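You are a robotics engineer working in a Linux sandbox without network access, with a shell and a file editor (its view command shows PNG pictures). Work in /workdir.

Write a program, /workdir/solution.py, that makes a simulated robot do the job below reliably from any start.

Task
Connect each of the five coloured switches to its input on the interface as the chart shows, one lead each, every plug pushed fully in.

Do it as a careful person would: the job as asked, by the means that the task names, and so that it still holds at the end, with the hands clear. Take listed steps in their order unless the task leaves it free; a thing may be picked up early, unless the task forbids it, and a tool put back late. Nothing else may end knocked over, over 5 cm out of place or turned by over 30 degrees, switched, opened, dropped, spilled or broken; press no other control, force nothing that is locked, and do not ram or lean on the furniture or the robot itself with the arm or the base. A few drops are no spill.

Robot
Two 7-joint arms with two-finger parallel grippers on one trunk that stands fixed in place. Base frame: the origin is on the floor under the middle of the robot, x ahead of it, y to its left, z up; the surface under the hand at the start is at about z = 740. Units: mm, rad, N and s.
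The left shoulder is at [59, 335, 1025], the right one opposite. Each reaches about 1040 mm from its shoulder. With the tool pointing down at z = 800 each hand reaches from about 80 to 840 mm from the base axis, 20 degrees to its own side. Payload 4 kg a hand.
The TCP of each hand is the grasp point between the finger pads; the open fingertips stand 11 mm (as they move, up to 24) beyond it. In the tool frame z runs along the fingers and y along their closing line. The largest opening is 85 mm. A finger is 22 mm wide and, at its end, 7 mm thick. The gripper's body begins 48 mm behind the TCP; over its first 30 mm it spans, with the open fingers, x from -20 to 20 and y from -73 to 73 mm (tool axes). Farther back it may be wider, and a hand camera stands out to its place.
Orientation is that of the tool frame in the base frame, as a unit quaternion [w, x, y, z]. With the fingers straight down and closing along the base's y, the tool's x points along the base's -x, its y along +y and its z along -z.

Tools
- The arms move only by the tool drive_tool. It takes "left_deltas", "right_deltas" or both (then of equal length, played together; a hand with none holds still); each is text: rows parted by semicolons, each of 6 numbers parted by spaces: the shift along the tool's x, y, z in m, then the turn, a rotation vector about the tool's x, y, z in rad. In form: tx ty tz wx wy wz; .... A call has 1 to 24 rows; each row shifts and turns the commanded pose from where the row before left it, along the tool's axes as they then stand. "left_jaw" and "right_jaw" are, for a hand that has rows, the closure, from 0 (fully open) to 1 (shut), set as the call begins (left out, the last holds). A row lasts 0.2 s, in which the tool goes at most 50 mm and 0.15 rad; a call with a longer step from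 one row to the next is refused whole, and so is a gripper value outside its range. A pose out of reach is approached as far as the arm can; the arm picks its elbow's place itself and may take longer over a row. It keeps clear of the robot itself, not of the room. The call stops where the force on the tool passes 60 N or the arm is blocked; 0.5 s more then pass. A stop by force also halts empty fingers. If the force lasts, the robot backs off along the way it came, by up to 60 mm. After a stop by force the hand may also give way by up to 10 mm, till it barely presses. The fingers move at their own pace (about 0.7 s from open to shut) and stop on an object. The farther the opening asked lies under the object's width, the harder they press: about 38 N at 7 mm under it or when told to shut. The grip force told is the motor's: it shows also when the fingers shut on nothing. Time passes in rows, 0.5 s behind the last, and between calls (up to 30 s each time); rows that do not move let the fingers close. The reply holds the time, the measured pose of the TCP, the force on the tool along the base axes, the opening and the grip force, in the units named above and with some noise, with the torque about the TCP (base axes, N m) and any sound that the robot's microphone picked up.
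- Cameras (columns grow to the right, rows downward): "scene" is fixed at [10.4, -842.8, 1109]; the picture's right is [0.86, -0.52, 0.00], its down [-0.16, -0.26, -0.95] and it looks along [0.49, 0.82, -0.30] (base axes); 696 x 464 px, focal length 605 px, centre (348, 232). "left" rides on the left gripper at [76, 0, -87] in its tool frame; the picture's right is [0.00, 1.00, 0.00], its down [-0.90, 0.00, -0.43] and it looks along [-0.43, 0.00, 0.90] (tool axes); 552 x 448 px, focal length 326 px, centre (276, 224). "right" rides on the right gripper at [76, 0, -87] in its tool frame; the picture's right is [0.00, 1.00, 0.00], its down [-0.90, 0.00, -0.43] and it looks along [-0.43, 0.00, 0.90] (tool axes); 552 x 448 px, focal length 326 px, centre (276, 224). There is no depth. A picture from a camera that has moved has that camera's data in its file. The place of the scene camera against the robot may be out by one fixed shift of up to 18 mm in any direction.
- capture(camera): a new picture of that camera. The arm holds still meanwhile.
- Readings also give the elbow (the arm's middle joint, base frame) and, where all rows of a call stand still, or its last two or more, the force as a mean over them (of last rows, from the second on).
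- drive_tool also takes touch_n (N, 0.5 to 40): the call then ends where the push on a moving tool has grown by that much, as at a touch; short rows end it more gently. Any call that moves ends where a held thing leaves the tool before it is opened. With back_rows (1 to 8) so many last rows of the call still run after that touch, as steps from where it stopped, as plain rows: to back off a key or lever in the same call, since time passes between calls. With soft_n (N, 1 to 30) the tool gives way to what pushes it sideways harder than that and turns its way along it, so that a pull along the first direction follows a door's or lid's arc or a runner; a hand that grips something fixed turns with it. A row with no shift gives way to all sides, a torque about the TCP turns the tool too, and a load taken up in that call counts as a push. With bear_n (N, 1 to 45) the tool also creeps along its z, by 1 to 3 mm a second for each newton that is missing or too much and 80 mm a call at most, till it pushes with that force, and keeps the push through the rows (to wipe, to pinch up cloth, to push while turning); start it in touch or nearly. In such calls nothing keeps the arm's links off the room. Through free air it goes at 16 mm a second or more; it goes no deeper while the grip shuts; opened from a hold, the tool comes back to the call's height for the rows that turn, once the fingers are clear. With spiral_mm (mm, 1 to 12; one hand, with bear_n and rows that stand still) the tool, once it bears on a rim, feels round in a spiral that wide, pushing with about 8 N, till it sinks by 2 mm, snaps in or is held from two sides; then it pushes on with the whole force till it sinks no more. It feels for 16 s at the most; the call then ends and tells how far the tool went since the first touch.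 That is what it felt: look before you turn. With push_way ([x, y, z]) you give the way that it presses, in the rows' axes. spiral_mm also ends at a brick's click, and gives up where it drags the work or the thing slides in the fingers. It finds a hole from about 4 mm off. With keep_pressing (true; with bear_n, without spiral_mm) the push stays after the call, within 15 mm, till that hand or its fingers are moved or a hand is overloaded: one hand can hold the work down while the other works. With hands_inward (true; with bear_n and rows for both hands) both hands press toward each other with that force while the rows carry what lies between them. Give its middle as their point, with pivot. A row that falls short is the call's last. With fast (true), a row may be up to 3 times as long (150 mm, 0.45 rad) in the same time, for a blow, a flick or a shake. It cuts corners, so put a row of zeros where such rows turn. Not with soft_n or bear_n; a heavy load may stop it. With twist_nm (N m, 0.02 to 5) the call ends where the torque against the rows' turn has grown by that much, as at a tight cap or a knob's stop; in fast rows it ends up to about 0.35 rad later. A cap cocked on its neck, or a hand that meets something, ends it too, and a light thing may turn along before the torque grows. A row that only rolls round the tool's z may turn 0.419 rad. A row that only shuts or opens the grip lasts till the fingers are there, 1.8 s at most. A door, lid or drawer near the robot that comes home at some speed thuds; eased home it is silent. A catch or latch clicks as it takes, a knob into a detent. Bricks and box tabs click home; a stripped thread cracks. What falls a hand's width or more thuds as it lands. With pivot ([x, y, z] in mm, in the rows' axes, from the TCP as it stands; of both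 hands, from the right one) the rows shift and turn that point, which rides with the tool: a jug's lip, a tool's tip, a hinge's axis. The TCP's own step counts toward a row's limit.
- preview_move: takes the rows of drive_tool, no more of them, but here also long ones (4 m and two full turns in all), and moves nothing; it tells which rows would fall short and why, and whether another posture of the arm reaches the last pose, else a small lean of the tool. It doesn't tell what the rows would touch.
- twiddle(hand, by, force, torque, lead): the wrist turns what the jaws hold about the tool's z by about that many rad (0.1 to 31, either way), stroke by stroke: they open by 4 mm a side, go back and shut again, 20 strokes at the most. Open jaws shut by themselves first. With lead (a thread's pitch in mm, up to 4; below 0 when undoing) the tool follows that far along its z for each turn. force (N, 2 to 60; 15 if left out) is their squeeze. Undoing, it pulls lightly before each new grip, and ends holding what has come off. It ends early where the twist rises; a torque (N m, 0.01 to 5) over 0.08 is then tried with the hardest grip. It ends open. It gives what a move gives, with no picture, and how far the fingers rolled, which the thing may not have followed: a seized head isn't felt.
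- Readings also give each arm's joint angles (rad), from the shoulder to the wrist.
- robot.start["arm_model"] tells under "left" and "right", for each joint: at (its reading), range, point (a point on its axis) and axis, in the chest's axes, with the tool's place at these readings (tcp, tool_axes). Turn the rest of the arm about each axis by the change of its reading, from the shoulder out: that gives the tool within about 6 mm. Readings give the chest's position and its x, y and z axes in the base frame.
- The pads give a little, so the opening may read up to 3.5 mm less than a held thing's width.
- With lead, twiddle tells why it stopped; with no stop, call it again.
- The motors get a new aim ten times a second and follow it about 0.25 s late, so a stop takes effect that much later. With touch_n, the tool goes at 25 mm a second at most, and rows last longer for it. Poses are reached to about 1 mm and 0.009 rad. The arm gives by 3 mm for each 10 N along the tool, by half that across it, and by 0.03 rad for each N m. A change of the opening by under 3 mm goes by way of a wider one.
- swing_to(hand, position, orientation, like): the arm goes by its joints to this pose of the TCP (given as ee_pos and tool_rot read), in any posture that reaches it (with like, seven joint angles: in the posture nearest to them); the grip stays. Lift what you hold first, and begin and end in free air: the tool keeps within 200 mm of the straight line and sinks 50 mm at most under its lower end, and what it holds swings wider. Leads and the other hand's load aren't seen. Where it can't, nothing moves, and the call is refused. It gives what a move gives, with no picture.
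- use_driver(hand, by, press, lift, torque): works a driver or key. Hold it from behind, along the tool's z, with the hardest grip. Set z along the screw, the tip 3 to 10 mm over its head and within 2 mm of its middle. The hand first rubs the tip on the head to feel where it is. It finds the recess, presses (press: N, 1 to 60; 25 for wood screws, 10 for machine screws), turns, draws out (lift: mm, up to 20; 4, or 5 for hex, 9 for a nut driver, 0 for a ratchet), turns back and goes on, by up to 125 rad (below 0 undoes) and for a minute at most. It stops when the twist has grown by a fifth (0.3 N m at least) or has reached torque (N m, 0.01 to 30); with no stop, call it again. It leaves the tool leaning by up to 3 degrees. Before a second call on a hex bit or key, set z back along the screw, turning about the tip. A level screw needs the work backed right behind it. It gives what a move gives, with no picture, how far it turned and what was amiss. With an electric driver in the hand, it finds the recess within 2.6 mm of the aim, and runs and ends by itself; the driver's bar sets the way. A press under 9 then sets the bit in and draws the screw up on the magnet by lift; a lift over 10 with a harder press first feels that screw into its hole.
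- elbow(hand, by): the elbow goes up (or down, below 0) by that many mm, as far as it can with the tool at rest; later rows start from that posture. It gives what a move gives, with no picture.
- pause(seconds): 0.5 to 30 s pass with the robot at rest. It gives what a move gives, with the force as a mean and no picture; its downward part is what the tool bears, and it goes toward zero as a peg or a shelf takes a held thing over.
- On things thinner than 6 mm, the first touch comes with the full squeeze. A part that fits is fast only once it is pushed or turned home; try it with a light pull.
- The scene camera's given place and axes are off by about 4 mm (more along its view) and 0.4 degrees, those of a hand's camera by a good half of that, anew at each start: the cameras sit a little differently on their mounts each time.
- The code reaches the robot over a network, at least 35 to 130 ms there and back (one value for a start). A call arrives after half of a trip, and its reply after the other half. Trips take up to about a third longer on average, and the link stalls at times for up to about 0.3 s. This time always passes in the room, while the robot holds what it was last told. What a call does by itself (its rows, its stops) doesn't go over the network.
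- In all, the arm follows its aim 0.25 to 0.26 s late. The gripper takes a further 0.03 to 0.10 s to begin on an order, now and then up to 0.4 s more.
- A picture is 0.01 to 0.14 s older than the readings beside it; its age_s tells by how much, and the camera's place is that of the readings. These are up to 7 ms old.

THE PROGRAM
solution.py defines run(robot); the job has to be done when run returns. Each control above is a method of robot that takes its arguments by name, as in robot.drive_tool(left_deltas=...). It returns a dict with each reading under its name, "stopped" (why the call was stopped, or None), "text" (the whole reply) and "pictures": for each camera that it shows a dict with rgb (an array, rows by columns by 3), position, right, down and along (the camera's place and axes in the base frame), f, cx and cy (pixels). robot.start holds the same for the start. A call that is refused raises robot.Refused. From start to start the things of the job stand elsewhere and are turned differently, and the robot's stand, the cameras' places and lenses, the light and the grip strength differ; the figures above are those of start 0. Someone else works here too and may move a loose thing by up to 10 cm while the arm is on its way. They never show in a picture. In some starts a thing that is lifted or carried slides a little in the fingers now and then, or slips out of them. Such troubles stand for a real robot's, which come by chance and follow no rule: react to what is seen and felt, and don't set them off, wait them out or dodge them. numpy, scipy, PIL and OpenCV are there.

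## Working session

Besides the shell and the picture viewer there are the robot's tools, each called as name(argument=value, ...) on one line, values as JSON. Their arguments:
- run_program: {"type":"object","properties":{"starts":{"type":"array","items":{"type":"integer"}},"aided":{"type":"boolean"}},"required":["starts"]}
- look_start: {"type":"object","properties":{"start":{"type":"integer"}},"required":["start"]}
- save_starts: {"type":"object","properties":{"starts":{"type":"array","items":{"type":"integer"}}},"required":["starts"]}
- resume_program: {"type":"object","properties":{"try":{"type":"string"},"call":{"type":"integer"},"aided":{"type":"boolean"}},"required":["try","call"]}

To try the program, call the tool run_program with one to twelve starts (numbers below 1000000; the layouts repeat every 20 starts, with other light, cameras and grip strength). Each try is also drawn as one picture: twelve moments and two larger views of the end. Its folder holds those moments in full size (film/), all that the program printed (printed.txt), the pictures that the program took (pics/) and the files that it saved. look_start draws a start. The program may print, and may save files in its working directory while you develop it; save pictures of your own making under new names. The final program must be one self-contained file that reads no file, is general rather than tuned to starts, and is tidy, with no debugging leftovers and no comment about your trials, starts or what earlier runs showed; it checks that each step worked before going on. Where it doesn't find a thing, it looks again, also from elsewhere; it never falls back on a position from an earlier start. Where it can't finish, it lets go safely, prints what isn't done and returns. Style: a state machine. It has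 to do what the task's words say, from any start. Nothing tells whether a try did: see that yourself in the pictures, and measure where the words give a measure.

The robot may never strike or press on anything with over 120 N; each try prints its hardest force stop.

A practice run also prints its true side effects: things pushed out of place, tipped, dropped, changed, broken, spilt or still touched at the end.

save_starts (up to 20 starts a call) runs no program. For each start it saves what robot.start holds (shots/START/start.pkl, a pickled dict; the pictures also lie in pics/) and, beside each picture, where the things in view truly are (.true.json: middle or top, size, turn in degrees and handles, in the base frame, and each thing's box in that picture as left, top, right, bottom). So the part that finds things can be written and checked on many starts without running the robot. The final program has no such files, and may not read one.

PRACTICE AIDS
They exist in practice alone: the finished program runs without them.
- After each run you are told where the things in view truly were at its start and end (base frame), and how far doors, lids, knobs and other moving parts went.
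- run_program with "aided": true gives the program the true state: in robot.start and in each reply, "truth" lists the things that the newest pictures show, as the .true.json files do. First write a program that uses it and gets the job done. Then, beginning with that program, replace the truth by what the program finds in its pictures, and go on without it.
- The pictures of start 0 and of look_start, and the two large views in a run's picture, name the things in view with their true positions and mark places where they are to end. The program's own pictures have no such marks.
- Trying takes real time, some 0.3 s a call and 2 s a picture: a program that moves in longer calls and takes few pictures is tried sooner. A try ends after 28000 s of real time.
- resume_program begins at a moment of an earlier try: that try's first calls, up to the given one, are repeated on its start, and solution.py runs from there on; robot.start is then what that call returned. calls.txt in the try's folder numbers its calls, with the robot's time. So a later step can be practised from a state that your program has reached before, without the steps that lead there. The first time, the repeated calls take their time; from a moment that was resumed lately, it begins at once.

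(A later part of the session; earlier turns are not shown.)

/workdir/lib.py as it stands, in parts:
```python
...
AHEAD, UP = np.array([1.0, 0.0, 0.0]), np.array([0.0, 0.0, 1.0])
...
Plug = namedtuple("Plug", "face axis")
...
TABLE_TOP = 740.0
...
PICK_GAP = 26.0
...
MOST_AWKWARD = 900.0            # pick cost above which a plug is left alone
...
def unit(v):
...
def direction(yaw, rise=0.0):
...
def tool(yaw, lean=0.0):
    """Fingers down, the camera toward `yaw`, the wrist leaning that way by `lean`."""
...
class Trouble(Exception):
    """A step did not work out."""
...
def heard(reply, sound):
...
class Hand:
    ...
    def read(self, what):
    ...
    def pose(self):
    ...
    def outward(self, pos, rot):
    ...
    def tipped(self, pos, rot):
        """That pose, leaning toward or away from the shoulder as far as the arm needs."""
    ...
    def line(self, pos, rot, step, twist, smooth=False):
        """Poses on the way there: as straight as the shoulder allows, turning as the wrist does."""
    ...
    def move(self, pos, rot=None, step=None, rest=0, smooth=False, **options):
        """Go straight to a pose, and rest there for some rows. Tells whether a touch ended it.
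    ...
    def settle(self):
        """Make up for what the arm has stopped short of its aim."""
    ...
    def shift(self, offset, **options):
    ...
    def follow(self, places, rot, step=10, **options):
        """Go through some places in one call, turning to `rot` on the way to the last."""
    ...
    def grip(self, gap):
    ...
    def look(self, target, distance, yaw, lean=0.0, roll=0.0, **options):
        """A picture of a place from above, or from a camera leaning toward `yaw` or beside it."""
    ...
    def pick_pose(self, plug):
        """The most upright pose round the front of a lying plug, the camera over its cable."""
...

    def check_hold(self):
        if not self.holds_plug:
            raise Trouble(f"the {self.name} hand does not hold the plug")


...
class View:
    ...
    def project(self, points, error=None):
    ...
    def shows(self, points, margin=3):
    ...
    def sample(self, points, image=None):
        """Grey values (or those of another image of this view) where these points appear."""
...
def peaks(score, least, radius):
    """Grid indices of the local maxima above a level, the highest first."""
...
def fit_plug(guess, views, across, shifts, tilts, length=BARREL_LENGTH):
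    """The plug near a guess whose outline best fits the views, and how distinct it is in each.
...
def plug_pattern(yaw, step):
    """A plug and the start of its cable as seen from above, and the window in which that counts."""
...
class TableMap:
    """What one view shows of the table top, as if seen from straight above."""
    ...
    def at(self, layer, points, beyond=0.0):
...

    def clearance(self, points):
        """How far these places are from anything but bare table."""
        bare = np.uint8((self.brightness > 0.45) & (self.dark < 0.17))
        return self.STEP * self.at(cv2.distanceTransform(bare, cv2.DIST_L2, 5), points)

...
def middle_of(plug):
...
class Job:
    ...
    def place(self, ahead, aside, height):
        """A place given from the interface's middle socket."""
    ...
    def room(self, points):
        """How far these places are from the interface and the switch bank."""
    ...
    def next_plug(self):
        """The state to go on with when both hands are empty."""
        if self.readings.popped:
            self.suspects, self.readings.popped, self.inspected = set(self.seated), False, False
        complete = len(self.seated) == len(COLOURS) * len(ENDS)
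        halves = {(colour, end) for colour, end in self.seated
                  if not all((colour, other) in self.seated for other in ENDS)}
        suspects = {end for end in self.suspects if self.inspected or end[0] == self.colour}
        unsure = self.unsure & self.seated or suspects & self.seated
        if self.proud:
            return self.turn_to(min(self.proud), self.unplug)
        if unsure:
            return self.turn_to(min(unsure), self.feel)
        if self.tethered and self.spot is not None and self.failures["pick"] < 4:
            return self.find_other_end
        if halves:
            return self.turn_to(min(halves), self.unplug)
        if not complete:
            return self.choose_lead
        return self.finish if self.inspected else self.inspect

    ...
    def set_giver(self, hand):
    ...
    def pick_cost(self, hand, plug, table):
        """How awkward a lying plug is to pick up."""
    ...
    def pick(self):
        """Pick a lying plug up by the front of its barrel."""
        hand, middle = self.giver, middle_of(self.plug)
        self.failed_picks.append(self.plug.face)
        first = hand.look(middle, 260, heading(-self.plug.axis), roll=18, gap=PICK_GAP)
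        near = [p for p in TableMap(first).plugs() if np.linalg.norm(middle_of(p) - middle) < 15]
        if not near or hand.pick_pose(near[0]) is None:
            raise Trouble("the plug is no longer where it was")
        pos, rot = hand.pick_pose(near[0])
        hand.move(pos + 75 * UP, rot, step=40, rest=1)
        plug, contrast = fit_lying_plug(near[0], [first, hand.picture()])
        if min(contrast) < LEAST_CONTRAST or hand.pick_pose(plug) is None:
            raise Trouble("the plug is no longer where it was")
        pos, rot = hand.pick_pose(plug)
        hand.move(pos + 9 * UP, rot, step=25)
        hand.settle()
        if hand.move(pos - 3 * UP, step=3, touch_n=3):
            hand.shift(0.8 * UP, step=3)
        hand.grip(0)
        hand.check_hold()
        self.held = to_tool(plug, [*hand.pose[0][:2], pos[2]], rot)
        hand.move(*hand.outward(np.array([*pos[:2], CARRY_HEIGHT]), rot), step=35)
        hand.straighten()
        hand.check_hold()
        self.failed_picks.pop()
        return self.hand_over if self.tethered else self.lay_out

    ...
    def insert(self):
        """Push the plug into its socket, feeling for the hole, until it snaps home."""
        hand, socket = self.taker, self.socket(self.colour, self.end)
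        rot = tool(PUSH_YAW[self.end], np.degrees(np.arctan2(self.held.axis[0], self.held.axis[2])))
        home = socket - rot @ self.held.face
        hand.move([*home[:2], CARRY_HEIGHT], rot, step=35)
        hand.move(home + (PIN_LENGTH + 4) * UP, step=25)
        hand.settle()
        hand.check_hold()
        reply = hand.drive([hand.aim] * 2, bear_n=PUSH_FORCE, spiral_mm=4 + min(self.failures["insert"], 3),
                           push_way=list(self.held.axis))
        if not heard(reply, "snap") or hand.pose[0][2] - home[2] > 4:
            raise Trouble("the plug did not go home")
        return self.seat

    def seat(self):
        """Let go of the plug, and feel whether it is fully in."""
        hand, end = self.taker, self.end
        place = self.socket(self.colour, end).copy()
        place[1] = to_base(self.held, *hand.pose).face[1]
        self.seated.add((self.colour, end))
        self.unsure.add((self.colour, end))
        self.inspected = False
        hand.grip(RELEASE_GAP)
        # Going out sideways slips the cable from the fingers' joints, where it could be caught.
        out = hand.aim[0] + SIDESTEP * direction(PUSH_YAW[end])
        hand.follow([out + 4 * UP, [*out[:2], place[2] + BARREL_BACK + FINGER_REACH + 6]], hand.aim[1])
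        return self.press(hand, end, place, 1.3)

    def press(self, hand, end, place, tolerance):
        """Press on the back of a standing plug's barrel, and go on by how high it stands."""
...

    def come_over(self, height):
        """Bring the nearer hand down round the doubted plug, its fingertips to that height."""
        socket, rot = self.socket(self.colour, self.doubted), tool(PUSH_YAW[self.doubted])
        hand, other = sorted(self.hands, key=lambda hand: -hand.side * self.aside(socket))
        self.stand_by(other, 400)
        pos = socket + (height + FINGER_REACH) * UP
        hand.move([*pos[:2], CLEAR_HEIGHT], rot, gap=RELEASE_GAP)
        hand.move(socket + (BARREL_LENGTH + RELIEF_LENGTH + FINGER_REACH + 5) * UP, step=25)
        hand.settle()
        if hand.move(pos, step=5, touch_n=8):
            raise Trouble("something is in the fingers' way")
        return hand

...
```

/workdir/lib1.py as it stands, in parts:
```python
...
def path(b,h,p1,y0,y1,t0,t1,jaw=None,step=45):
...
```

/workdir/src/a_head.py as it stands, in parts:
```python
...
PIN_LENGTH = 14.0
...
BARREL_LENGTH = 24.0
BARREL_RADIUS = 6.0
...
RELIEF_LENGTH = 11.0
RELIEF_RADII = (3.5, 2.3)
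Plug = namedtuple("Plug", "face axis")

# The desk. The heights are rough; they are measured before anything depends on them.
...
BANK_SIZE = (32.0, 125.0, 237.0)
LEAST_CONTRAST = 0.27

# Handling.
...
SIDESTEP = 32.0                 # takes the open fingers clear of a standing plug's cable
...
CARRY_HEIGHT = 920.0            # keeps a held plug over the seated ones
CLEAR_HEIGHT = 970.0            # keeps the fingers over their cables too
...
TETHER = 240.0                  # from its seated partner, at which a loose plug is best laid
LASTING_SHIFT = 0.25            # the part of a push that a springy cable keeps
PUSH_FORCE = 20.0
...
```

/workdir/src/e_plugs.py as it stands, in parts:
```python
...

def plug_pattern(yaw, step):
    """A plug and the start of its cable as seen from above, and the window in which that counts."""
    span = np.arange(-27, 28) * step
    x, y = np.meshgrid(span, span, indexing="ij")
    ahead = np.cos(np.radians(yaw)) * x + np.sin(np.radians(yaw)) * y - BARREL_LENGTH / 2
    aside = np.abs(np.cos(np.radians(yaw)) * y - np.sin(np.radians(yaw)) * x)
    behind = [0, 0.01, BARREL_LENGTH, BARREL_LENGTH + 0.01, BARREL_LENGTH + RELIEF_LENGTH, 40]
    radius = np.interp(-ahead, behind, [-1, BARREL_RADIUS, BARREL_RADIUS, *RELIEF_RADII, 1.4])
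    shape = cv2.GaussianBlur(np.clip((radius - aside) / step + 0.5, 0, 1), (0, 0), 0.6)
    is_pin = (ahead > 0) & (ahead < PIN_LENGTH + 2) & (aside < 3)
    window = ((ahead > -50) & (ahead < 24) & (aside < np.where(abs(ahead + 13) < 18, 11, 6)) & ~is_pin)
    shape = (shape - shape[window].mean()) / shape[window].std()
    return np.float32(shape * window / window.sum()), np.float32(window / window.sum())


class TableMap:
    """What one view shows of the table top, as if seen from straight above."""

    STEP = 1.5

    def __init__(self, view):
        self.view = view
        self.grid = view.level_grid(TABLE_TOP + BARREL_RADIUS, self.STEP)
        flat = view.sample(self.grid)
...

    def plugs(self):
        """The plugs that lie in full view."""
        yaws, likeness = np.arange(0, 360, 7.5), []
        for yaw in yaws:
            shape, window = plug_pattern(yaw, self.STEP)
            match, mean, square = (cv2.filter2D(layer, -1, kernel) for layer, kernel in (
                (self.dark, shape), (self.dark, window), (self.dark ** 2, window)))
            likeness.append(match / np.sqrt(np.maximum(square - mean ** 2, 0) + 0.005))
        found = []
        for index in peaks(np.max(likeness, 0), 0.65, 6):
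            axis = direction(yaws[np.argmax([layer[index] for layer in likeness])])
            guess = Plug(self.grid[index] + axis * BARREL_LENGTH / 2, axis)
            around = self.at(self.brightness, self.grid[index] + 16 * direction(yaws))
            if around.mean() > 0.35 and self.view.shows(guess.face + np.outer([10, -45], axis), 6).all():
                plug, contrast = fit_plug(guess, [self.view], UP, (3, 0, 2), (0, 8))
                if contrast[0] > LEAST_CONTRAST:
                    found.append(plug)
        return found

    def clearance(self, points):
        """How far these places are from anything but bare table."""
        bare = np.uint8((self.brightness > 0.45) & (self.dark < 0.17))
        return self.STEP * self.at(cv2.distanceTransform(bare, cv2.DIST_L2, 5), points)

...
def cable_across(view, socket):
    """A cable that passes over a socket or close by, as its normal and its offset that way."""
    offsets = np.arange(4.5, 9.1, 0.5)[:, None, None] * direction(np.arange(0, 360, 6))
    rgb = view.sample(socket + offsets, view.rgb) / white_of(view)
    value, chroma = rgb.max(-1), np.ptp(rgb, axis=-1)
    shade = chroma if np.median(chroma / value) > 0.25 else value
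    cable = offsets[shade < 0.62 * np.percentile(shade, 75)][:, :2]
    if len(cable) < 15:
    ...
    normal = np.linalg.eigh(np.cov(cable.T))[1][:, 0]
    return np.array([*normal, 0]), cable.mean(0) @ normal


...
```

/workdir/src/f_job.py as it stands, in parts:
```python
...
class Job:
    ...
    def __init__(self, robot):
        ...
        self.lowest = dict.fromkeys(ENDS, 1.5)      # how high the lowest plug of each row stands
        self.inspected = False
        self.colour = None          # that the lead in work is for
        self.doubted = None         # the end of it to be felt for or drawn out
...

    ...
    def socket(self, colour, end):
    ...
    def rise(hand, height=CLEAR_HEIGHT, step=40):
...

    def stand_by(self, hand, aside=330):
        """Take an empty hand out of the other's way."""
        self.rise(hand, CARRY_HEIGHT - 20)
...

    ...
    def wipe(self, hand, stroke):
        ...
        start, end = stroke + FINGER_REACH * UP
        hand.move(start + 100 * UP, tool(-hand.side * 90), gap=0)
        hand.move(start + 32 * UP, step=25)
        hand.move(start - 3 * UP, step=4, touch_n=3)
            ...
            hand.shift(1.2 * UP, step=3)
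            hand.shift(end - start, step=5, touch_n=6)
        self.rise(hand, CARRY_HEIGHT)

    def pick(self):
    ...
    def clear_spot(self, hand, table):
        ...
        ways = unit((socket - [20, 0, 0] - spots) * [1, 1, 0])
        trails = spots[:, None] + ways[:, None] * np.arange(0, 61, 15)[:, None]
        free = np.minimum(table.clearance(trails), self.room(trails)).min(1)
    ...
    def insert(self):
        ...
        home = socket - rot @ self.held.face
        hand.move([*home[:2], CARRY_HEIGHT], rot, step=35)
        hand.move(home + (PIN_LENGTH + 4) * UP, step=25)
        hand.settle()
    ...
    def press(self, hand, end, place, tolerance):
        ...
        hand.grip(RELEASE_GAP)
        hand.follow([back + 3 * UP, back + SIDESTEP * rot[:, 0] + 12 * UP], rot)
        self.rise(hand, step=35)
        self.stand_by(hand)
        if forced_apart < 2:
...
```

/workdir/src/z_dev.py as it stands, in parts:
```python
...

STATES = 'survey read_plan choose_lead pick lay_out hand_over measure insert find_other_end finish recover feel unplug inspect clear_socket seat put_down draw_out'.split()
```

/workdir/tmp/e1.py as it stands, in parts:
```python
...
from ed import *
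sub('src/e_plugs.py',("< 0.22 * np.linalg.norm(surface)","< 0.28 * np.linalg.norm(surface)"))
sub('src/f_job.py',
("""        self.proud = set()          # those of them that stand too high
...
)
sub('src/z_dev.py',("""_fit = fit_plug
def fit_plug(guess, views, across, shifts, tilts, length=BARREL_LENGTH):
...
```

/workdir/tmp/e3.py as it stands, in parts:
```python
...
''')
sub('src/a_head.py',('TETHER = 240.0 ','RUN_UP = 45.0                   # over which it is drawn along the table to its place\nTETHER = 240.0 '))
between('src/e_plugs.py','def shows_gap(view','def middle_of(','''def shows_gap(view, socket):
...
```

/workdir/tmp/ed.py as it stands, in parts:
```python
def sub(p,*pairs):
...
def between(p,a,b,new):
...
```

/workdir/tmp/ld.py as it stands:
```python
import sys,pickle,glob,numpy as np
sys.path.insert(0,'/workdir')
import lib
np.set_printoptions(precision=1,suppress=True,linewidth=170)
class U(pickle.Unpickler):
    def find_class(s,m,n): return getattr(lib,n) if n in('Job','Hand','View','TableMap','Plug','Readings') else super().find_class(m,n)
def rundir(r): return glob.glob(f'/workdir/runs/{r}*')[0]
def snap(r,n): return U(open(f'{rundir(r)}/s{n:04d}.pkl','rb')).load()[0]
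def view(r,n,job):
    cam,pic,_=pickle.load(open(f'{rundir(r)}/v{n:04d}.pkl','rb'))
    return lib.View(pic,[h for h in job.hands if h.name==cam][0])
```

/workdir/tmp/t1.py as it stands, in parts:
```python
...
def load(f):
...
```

View /workdir/tmp/v.png

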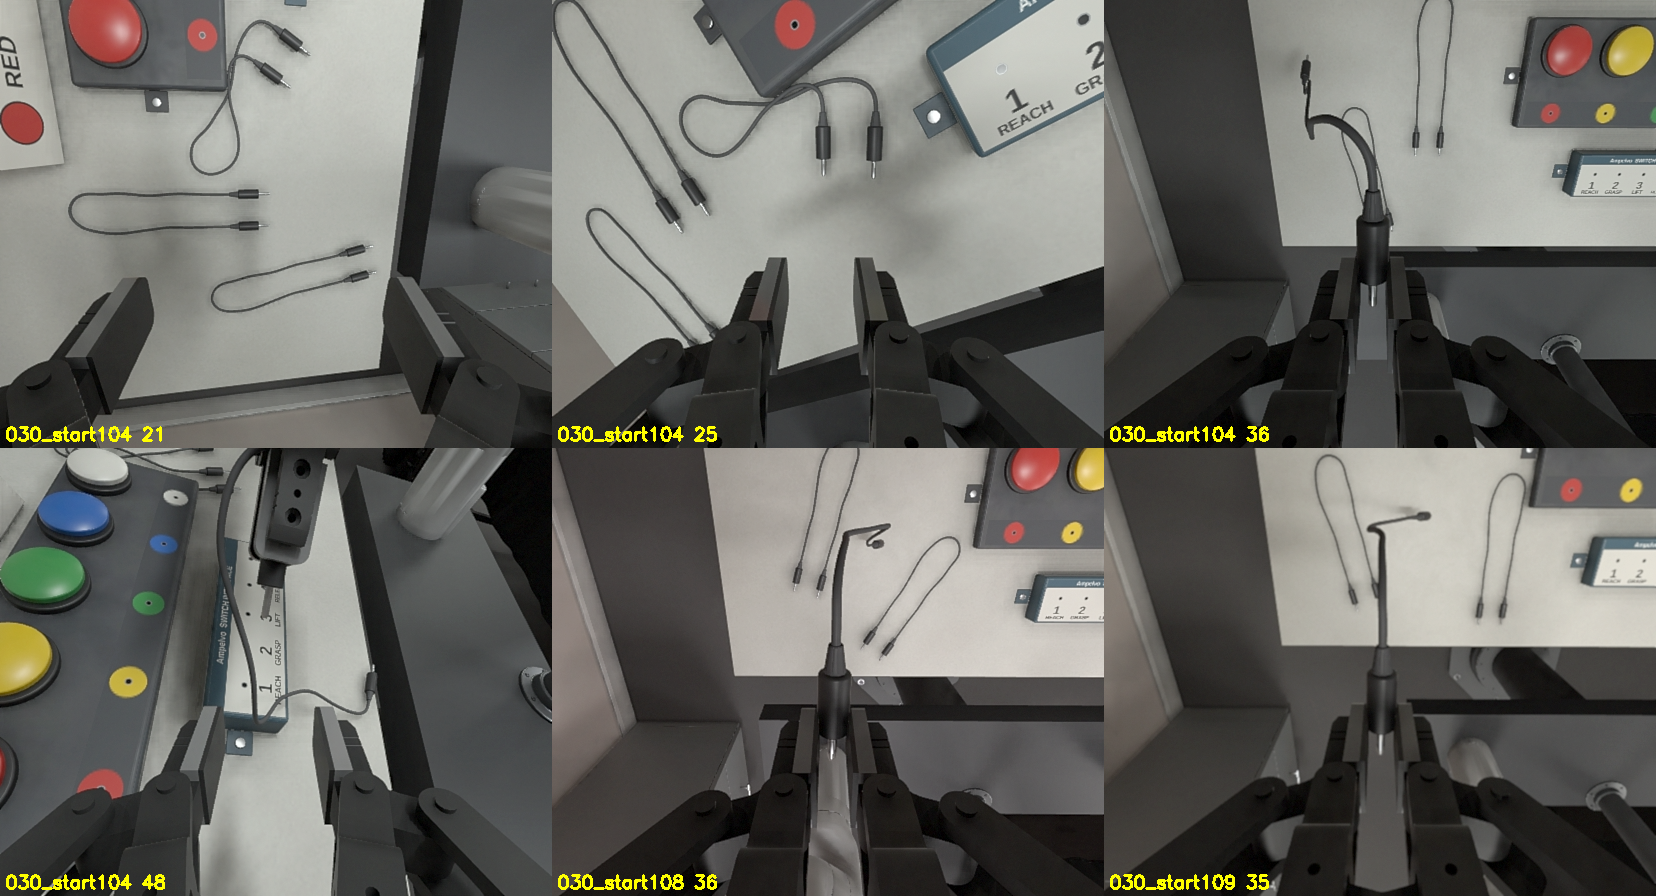

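```bash
cd /workdir && cat > tmp/t24.py <<'E'
import sys,re; sys.path.insert(0,'/workdir/tmp')
from ld import *
from lib import *
from multiprocessing import Pool
def one(r):
  L=open(rundir(r)+'/log.txt').read(); out=[]
  for m in re.finditer(r'== (choose_lead|find_other_end|pick) @(\d+)(.*?)(?===|\Z)',L,re.S):
    caps=[int(x) for x in re.findall(r'\[(\d+)\] capture',m[3])]
    if m[1]=='pick': caps=caps[:1]
    job=snap(r,int(m[2]))
    for n in caps:
      v=view(r,n,job); t=TableMap(v)
      yaws, likeness = np.arange(0, 360, 7.5), []
      for yaw in yaws:
        shape, window = plug_pattern(yaw, t.STEP)
        match, mean, square = (cv2.filter2D(layer, -1, kernel) for layer, kernel in ((t.dark, shape), (t.dark, window), (t.dark ** 2, window)))
        likeness.append(match / np.sqrt(np.maximum(square - mean ** 2, 0) + 0.005))
      S=np.max(likeness,0)
      for idx in peaks(S,0.55,6):
        axis=direction(yaws[np.argmax([l[idx] for l in likeness])]); g=Plug(t.grid[idx]+axis*12,axis)
        ar=t.at(t.brightness,t.grid[idx]+16*direction(yaws))
        if ar.mean()<0.25 or not v.shows(g.face+np.outer([10,-45],axis),6).all(): continue
        p,c=fit_plug(g,[v],UP,(3,0,2),(0,8))
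        if c[0]<0.2: continue
        pts=middle_of(p)+np.stack(np.meshgrid(np.arange(-36,37,.75),np.arange(-36,37,.75),indexing='ij'),-1)@np.array([p.axis,np.cross(UP,p.axis)])
        out.append((r,n,S[idx],c[0],ar.mean(),float(job.room(p.face)),np.uint8(v.sample(pts,v.rgb)),p.face-job.inputs[3]))
  return out
rs=[f.split('/')[3] for f in sorted(glob.glob('/workdir/runs/0[23]*/log.txt')) if f.split('/')[3][:3] in('026','029','030') and 'start49' not in f]
pickle.dump(sum(Pool(2).map(one,rs),[]),open('tmp/det.pkl','wb'))
E
time OMP_NUM_THREADS=1 python tmp/t24.py; cat > tmp/t25.py <<'E'
import pickle,numpy as np,cv2
from PIL import Image
D=pickle.load(open('tmp/det.pkl','rb')); print(len(D))
D=[d for d in D if d[5]>10 and (d[2]+d[3]<1.2 or d[2]<.7)]; D.sort(key=lambda d:-(d[2]+d[3])); print(len(D))
ims=[]
for d in D[:170]:
    im=np.ascontiguousarray(d[6]); cv2.putText(im,'%d %d %d'%(d[2]*100,d[3]*100,d[4]*100),(2,12),0,.42,(255,0,0),1); cv2.putText(im,f'{d[0][-3:]} {d[1]}',(2,92),0,.4,(0,0,255),1); ims.append(im)
ims+=[ims[0]*0]*(-len(ims)%17)
Image.fromarray(np.vstack([np.hstack(ims[i:i+17]) for i in range(0,len(ims),17)])).save('tmp/v.png')
E
python tmp/t25.py
```

```text
1156
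112
real	4m45.750s
user	8m47.187s
sys	0m2.074s
```

View /workdir/tmp/v.png

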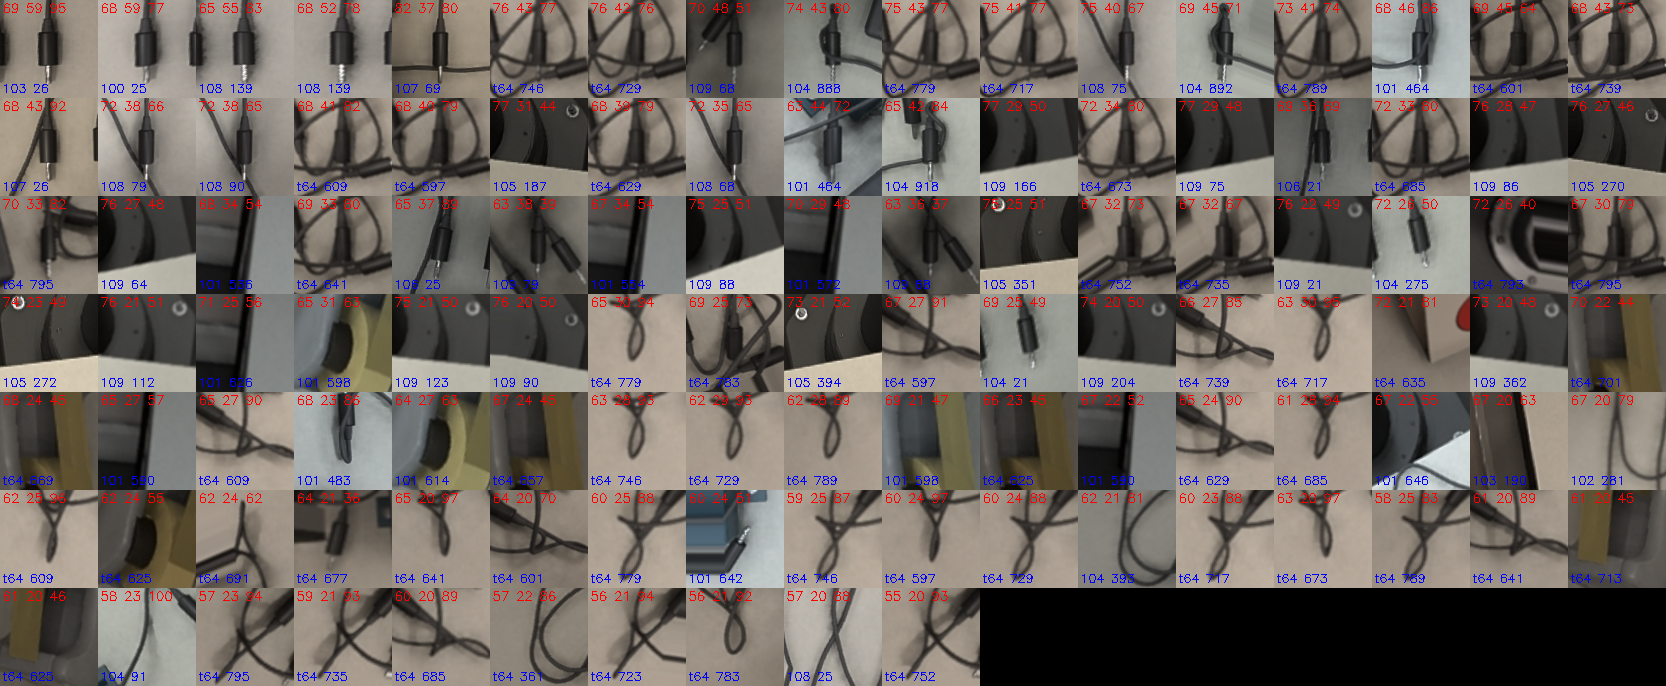

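```bash
cd /workdir && cat > tmp/e2.py <<'E'
import sys; sys.path.insert(0,'tmp')
from ed import *
sub('src/a_head.py',
("LEAST_CONTRAST = 0.27\n","LEAST_CONTRAST = 0.27           # of a plug's outline, where a plug is expected\nSURE_CONTRAST = 0.345           # and where none is\n"),
("RELIEF_RADII = (3.5, 2.3)\n","RELIEF_RADII = (3.5, 2.3)\nCABLE_RADIUS = 1.4\n"),
("LASTING_SHIFT =","LONGEST_SPAN = 235.0            # from its seated partner, at which a plug can be carried high\nLASTING_SHIFT ="),
)
between('src/e_plugs.py','def plug_pattern(','class TableMap','''def plug_shape(ahead, aside):
    """The half width of a plug and the start of its cable, and the window in which that counts."""
    ahead = ahead - BARREL_LENGTH / 2
    behind = [0, 0.01, BARREL_LENGTH, BARREL_LENGTH + 0.01, BARREL_LENGTH + RELIEF_LENGTH, 40]
    radius = np.interp(-ahead, behind, [-1, BARREL_RADIUS, BARREL_RADIUS, *RELIEF_RADII, CABLE_RADIUS])
    is_pin = (ahead > 0) & (ahead < PIN_LENGTH + 2) & (aside < 3)
    window = (ahead > -50) & (ahead < 24) & (aside < np.where(abs(ahead + 13) < 18, 11, 6))
    return radius, window & ~is_pin


def cable_shape(ahead, aside):
    """The same for a straight piece of cable with room for the fingers round it."""
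    return CABLE_RADIUS, (abs(ahead) < 13) & (aside < 20)


''')
between('src/e_plugs.py','    def plugs(self):','    def clearance(','''    def likeness(self, shape, yaw):
        """How well the dark parts round each place agree with a shape that points that way."""
        span = np.arange(-27, 28) * self.STEP
        places = np.stack(np.meshgrid(span, span, indexing="ij"), -1)
        aside = np.abs(places @ direction(yaw + 90)[:2])
        radius, window = shape(places @ direction(yaw)[:2], aside)
        pattern = cv2.GaussianBlur(np.clip((radius - aside) / self.STEP + 0.5, 0, 1), (0, 0), 0.6)
        pattern = (pattern - pattern[window].mean()) / pattern[window].std()
        match, mean, square = (
            cv2.filter2D(layer, -1, np.float32(kernel * window / window.sum()))
            for layer, kernel in ((self.dark, pattern), (self.dark, 1), (self.dark ** 2, 1)))
        return match / np.sqrt(np.maximum(square - mean ** 2, 0) + 0.005)

    def matches(self, shape, least):
        """The places on the bright table that look like a shape, each with its direction."""
        yaws = np.arange(0, 360, 7.5)
        likeness = np.array([self.likeness(shape, yaw) for yaw in yaws])
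        return [(self.grid[i, j], direction(yaws[likeness[:, i, j].argmax()]))
                for i, j in peaks(likeness.max(0), least, 6)
                if self.at(self.brightness, self.grid[i, j] + 16 * direction(yaws)).mean() > 0.33]

    def plugs(self):
        """The plugs that lie in full view."""
        guesses = [Plug(middle + axis * BARREL_LENGTH / 2, axis)
                   for middle, axis in self.matches(plug_shape, 0.6)]
        fits = [fit_plug(guess, [self.view], UP, (3, 0, 2), (0, 8)) for guess in guesses
                if self.view.shows(guess.face + np.outer([10, -45], guess.axis), 6).all()]
        return [plug for plug, contrast in fits if contrast[0] > SURE_CONTRAST]

''')
sub('src/e_plugs.py',("""    return np.array([*normal, 0]), cable.mean(0) @ normal
""","""    offset = cable.mean(0) @ normal
    return (np.array([*normal, 0]), offset) if abs(offset) < 8 else None
"""))
sub('src/f_job.py',
("""        self.inspected = False
        self.colour = None""","""        self.depths = [0.0]         # how much higher than expected the pushes have ended
        self.inspected = False
        self.colour = None"""),
("""    def stand_by(self, hand, aside=330):
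""","""    def withdraw(self, hand):
        \"\"\"Lift empty fingers out from among the cables, shaking off one that catches on them.\"\"\"
        for attempt in range(6):
            if not hand.move([*hand.aim[0][:2], CLEAR_HEIGHT], step=5, touch_n=3):
                return
            pull = unit(hand.read("wrist_force") * np.array([1, 1, 0]) + 1e-3)
            hand.shift(30 * pull - 25 * UP, step=10)
        raise Trouble(f"a cable is caught on the {hand.name} hand")

    def stand_by(self, hand, aside=330):
"""),
("""        hand.move(start + 100 * UP, tool(-hand.side * 90), gap=0)
""","""        hand.move([*start[:2], CLEAR_HEIGHT], tool(-hand.side * 90), gap=0)
"""),
("""            hand.shift(end - start, step=5, touch_n=6)
        self.rise(hand, CARRY_HEIGHT)
""","""            hand.shift(end - start, step=5, touch_n=4)
            hand.shift(-12 * unit(end - start) + 6 * UP, step=10)
        self.withdraw(hand)
"""),
("np.arange(0, 61, 15)[:, None]","np.arange(-45, 46, 15)[:, None]"),
("""        hand.move([*home[:2], CARRY_HEIGHT], rot, step=35)
""","""        span = (socket - self.socket(self.colour, "input")) * [1, 1, 0]
        short = span * max(1 - LONGEST_SPAN / (np.linalg.norm(span) + 1), 0)
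        hand.move([*(home - short)[:2], CARRY_HEIGHT], rot, step=35)
"""),
("""        hand.follow([back + 3 * UP, back + SIDESTEP * rot[:, 0] + 12 * UP], rot)
        self.rise(hand, step=35)
""","""        hand.follow([back + 3 * UP, back + SIDESTEP * rot[:, 0] + 12 * UP], rot)
        self.withdraw(hand)
"""),
)
E
python tmp/e2.py; ./build.sh; grep -n -B2 -A48 "def seat" src/f_job.py | head -5
```

```text
356-        return self.seat
357-
358:    def seat(self):
359-        """Let go of the plug, and feel whether it is fully in."""
360-        hand, end = self.taker, self.end
```

```bash
cd /workdir && cat > tmp/e3.py <<'E'
import sys; sys.path.insert(0,'tmp')
from ed import *
sub('src/e_plugs.py',
("""    def clearance(self, points):""","""    def cables(self):
        \"\"\"Pieces of cable that lie alone, each as the two plugs that could lie in its place.\"\"\"
        around = 18 * direction(np.arange(0, 360, 15))
        return [Plug(middle, way * axis) for middle, axis in self.matches(cable_shape, 0.7)
                if self.at(self.brightness, middle + around).min() > 0.45 for way in (1, -1)]

    def clearance(self, points):"""))
sub('src/f_job.py',
("""        if not complete:
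            return self.choose_lead
""","""        if self.failed == "choose_lead" and self.failures["choose_lead"] > 1:
            return self.fetch
        if not complete:
            return self.choose_lead
"""),
("""        if not heard(reply, "snap") or hand.pose[0][2] - home[2] > 4:
            raise Trouble("the plug did not go home")
""","""        depth = hand.pose[0][2] - home[2]
        if not heard(reply, "snap") or depth > 4:
            raise Trouble("the plug did not go home")
        self.depths.append(depth)
"""),
("""        return self.press(hand, end, place, 1.3)
""","""        # A kinked cable may keep the fingers off the barrel: a push as deep as the others counts too.
        went_home = self.depths[-1] < np.median(self.depths[:-1]) + 1.2
        return self.press(hand, end, place, np.inf if went_home else 1.3)
"""),
("""        pos, rot = hand.pick_pose(plug)
        hand.move(pos + 9 * UP, rot, step=25)
        hand.settle()
        if hand.move(pos - 3 * UP, step=3, touch_n=3):
            hand.shift(0.8 * UP, step=3)
        hand.grip(0)
        hand.check_hold()
""","""        pos, rot = hand.pick_pose(plug)
        hand.pinch(pos, rot)
        hand.check_hold()
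"""),
("""    def come_over(self, height):""","""    def fetch(self):
        \"\"\"Drag a lead whose plugs cannot be picked up into the open by its cable.\"\"\"
        choices = []
        for hand in self.hands:
            for ahead, aside in ((-50, 100), (20, 320)):
                table = TableMap(hand.look(self.place(ahead, hand.side * aside, TABLE_TOP), 360, -hand.side * 90))
                choices += [(self.pick_cost(hand, piece, table) - 2 * min(self.room(piece.face), 100), hand, piece)
                            for piece in table.cables() if hand.side * self.aside(piece.face) > -40]
            self.stand_by(hand)
        cost, hand, piece = min(choices, key=lambda choice: choice[0], default=(np.inf, None, None))
        if cost > MOST_AWKWARD:
            raise Trouble("no cable lies free on the table")
        self.set_giver(hand)
        self.failed_picks.append(piece.face)
        pos, rot = hand.pick_pose(piece)
        hand.move(*hand.outward(np.array([*pos[:2], CLEAR_HEIGHT]), rot), gap=PICK_GAP)
        hand.move(pos + 75 * UP, step=35)
        hand.pinch(pos, rot)
        goal = self.place(-30, hand.side * min(abs(self.aside(pos)) + 220, 450), pos[2] + 100)
        if not hand.move(pos + 50 * UP, step=5, touch_n=4):
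            hand.move(*hand.tipped(goal, rot), step=5, touch_n=4)
        hand.grip(PICK_GAP)
        self.withdraw(hand)
        return self.choose_lead

    def come_over(self, height):"""))
sub('src/b_motion.py',
("""    def check_hold(self):""","""    def pinch(self, pos, rot):
        \"\"\"Go down to a pose at the table, feeling for the table's top, and shut the fingers.\"\"\"
        self.move(pos + 9 * UP, rot, step=25)
        self.settle()
        if self.move(pos - 3 * UP, step=3, touch_n=3):
            self.shift(0.8 * UP, step=3)
        self.grip(0)

    def check_hold(self):"""))
sub('src/z_dev.py',("put_down draw_out'","put_down draw_out fetch'"))
E
python tmp/e3.py; ./build.sh; cat > tmp/t26.py <<'E'
import sys,re,time; sys.path.insert(0,'/workdir/tmp')
from ld import *
from lib import *
from PIL import Image
ims=[]
for r,s,n in (('030_start101',526,532),('030_start101',580,596),('030_start101',335,339),('030_start104',63,67),('026_start64',591,597),('030_start109',84,88)):
    job=snap(r,s); v=view(r,n,job); t=TableMap(v); t0=time.time(); cs=t.cables(); t1=time.time(); ps=t.plugs(); print(len(cs),len(ps),t1-t0,time.time()-t1)
    im=np.ascontiguousarray(np.uint8(v.rgb))
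    for c in cs:
        cost=job.pick_cost(v.hand,c,t)
        cv2.line(im,tuple(v.project(c.face-5*c.axis).astype(int)),tuple(v.project(c.face+5*c.axis).astype(int)),(0,255,0) if cost<900 else (255,0,0),2)
    for c in ps: cv2.circle(im,tuple(v.project(c.face).astype(int)),4,(255,255,0),1)
    ims.append(im[:300])
Image.fromarray(np.vstack([np.hstack(ims[i:i+3]) for i in (0,3)])).save('tmp/v.png')
E
python tmp/t26.py
```

```text
18 0 1.061048984527588 1.7563953399658203
20 2 1.0873818397521973 1.1330809593200684
14 3 0.8123981952667236 1.0475332736968994
10 0 1.1336915493011475 1.0369479656219482
2 3 0.9378001689910889 1.1741182804107666
8 0 0.8272554874420166 1.115910291671753
```

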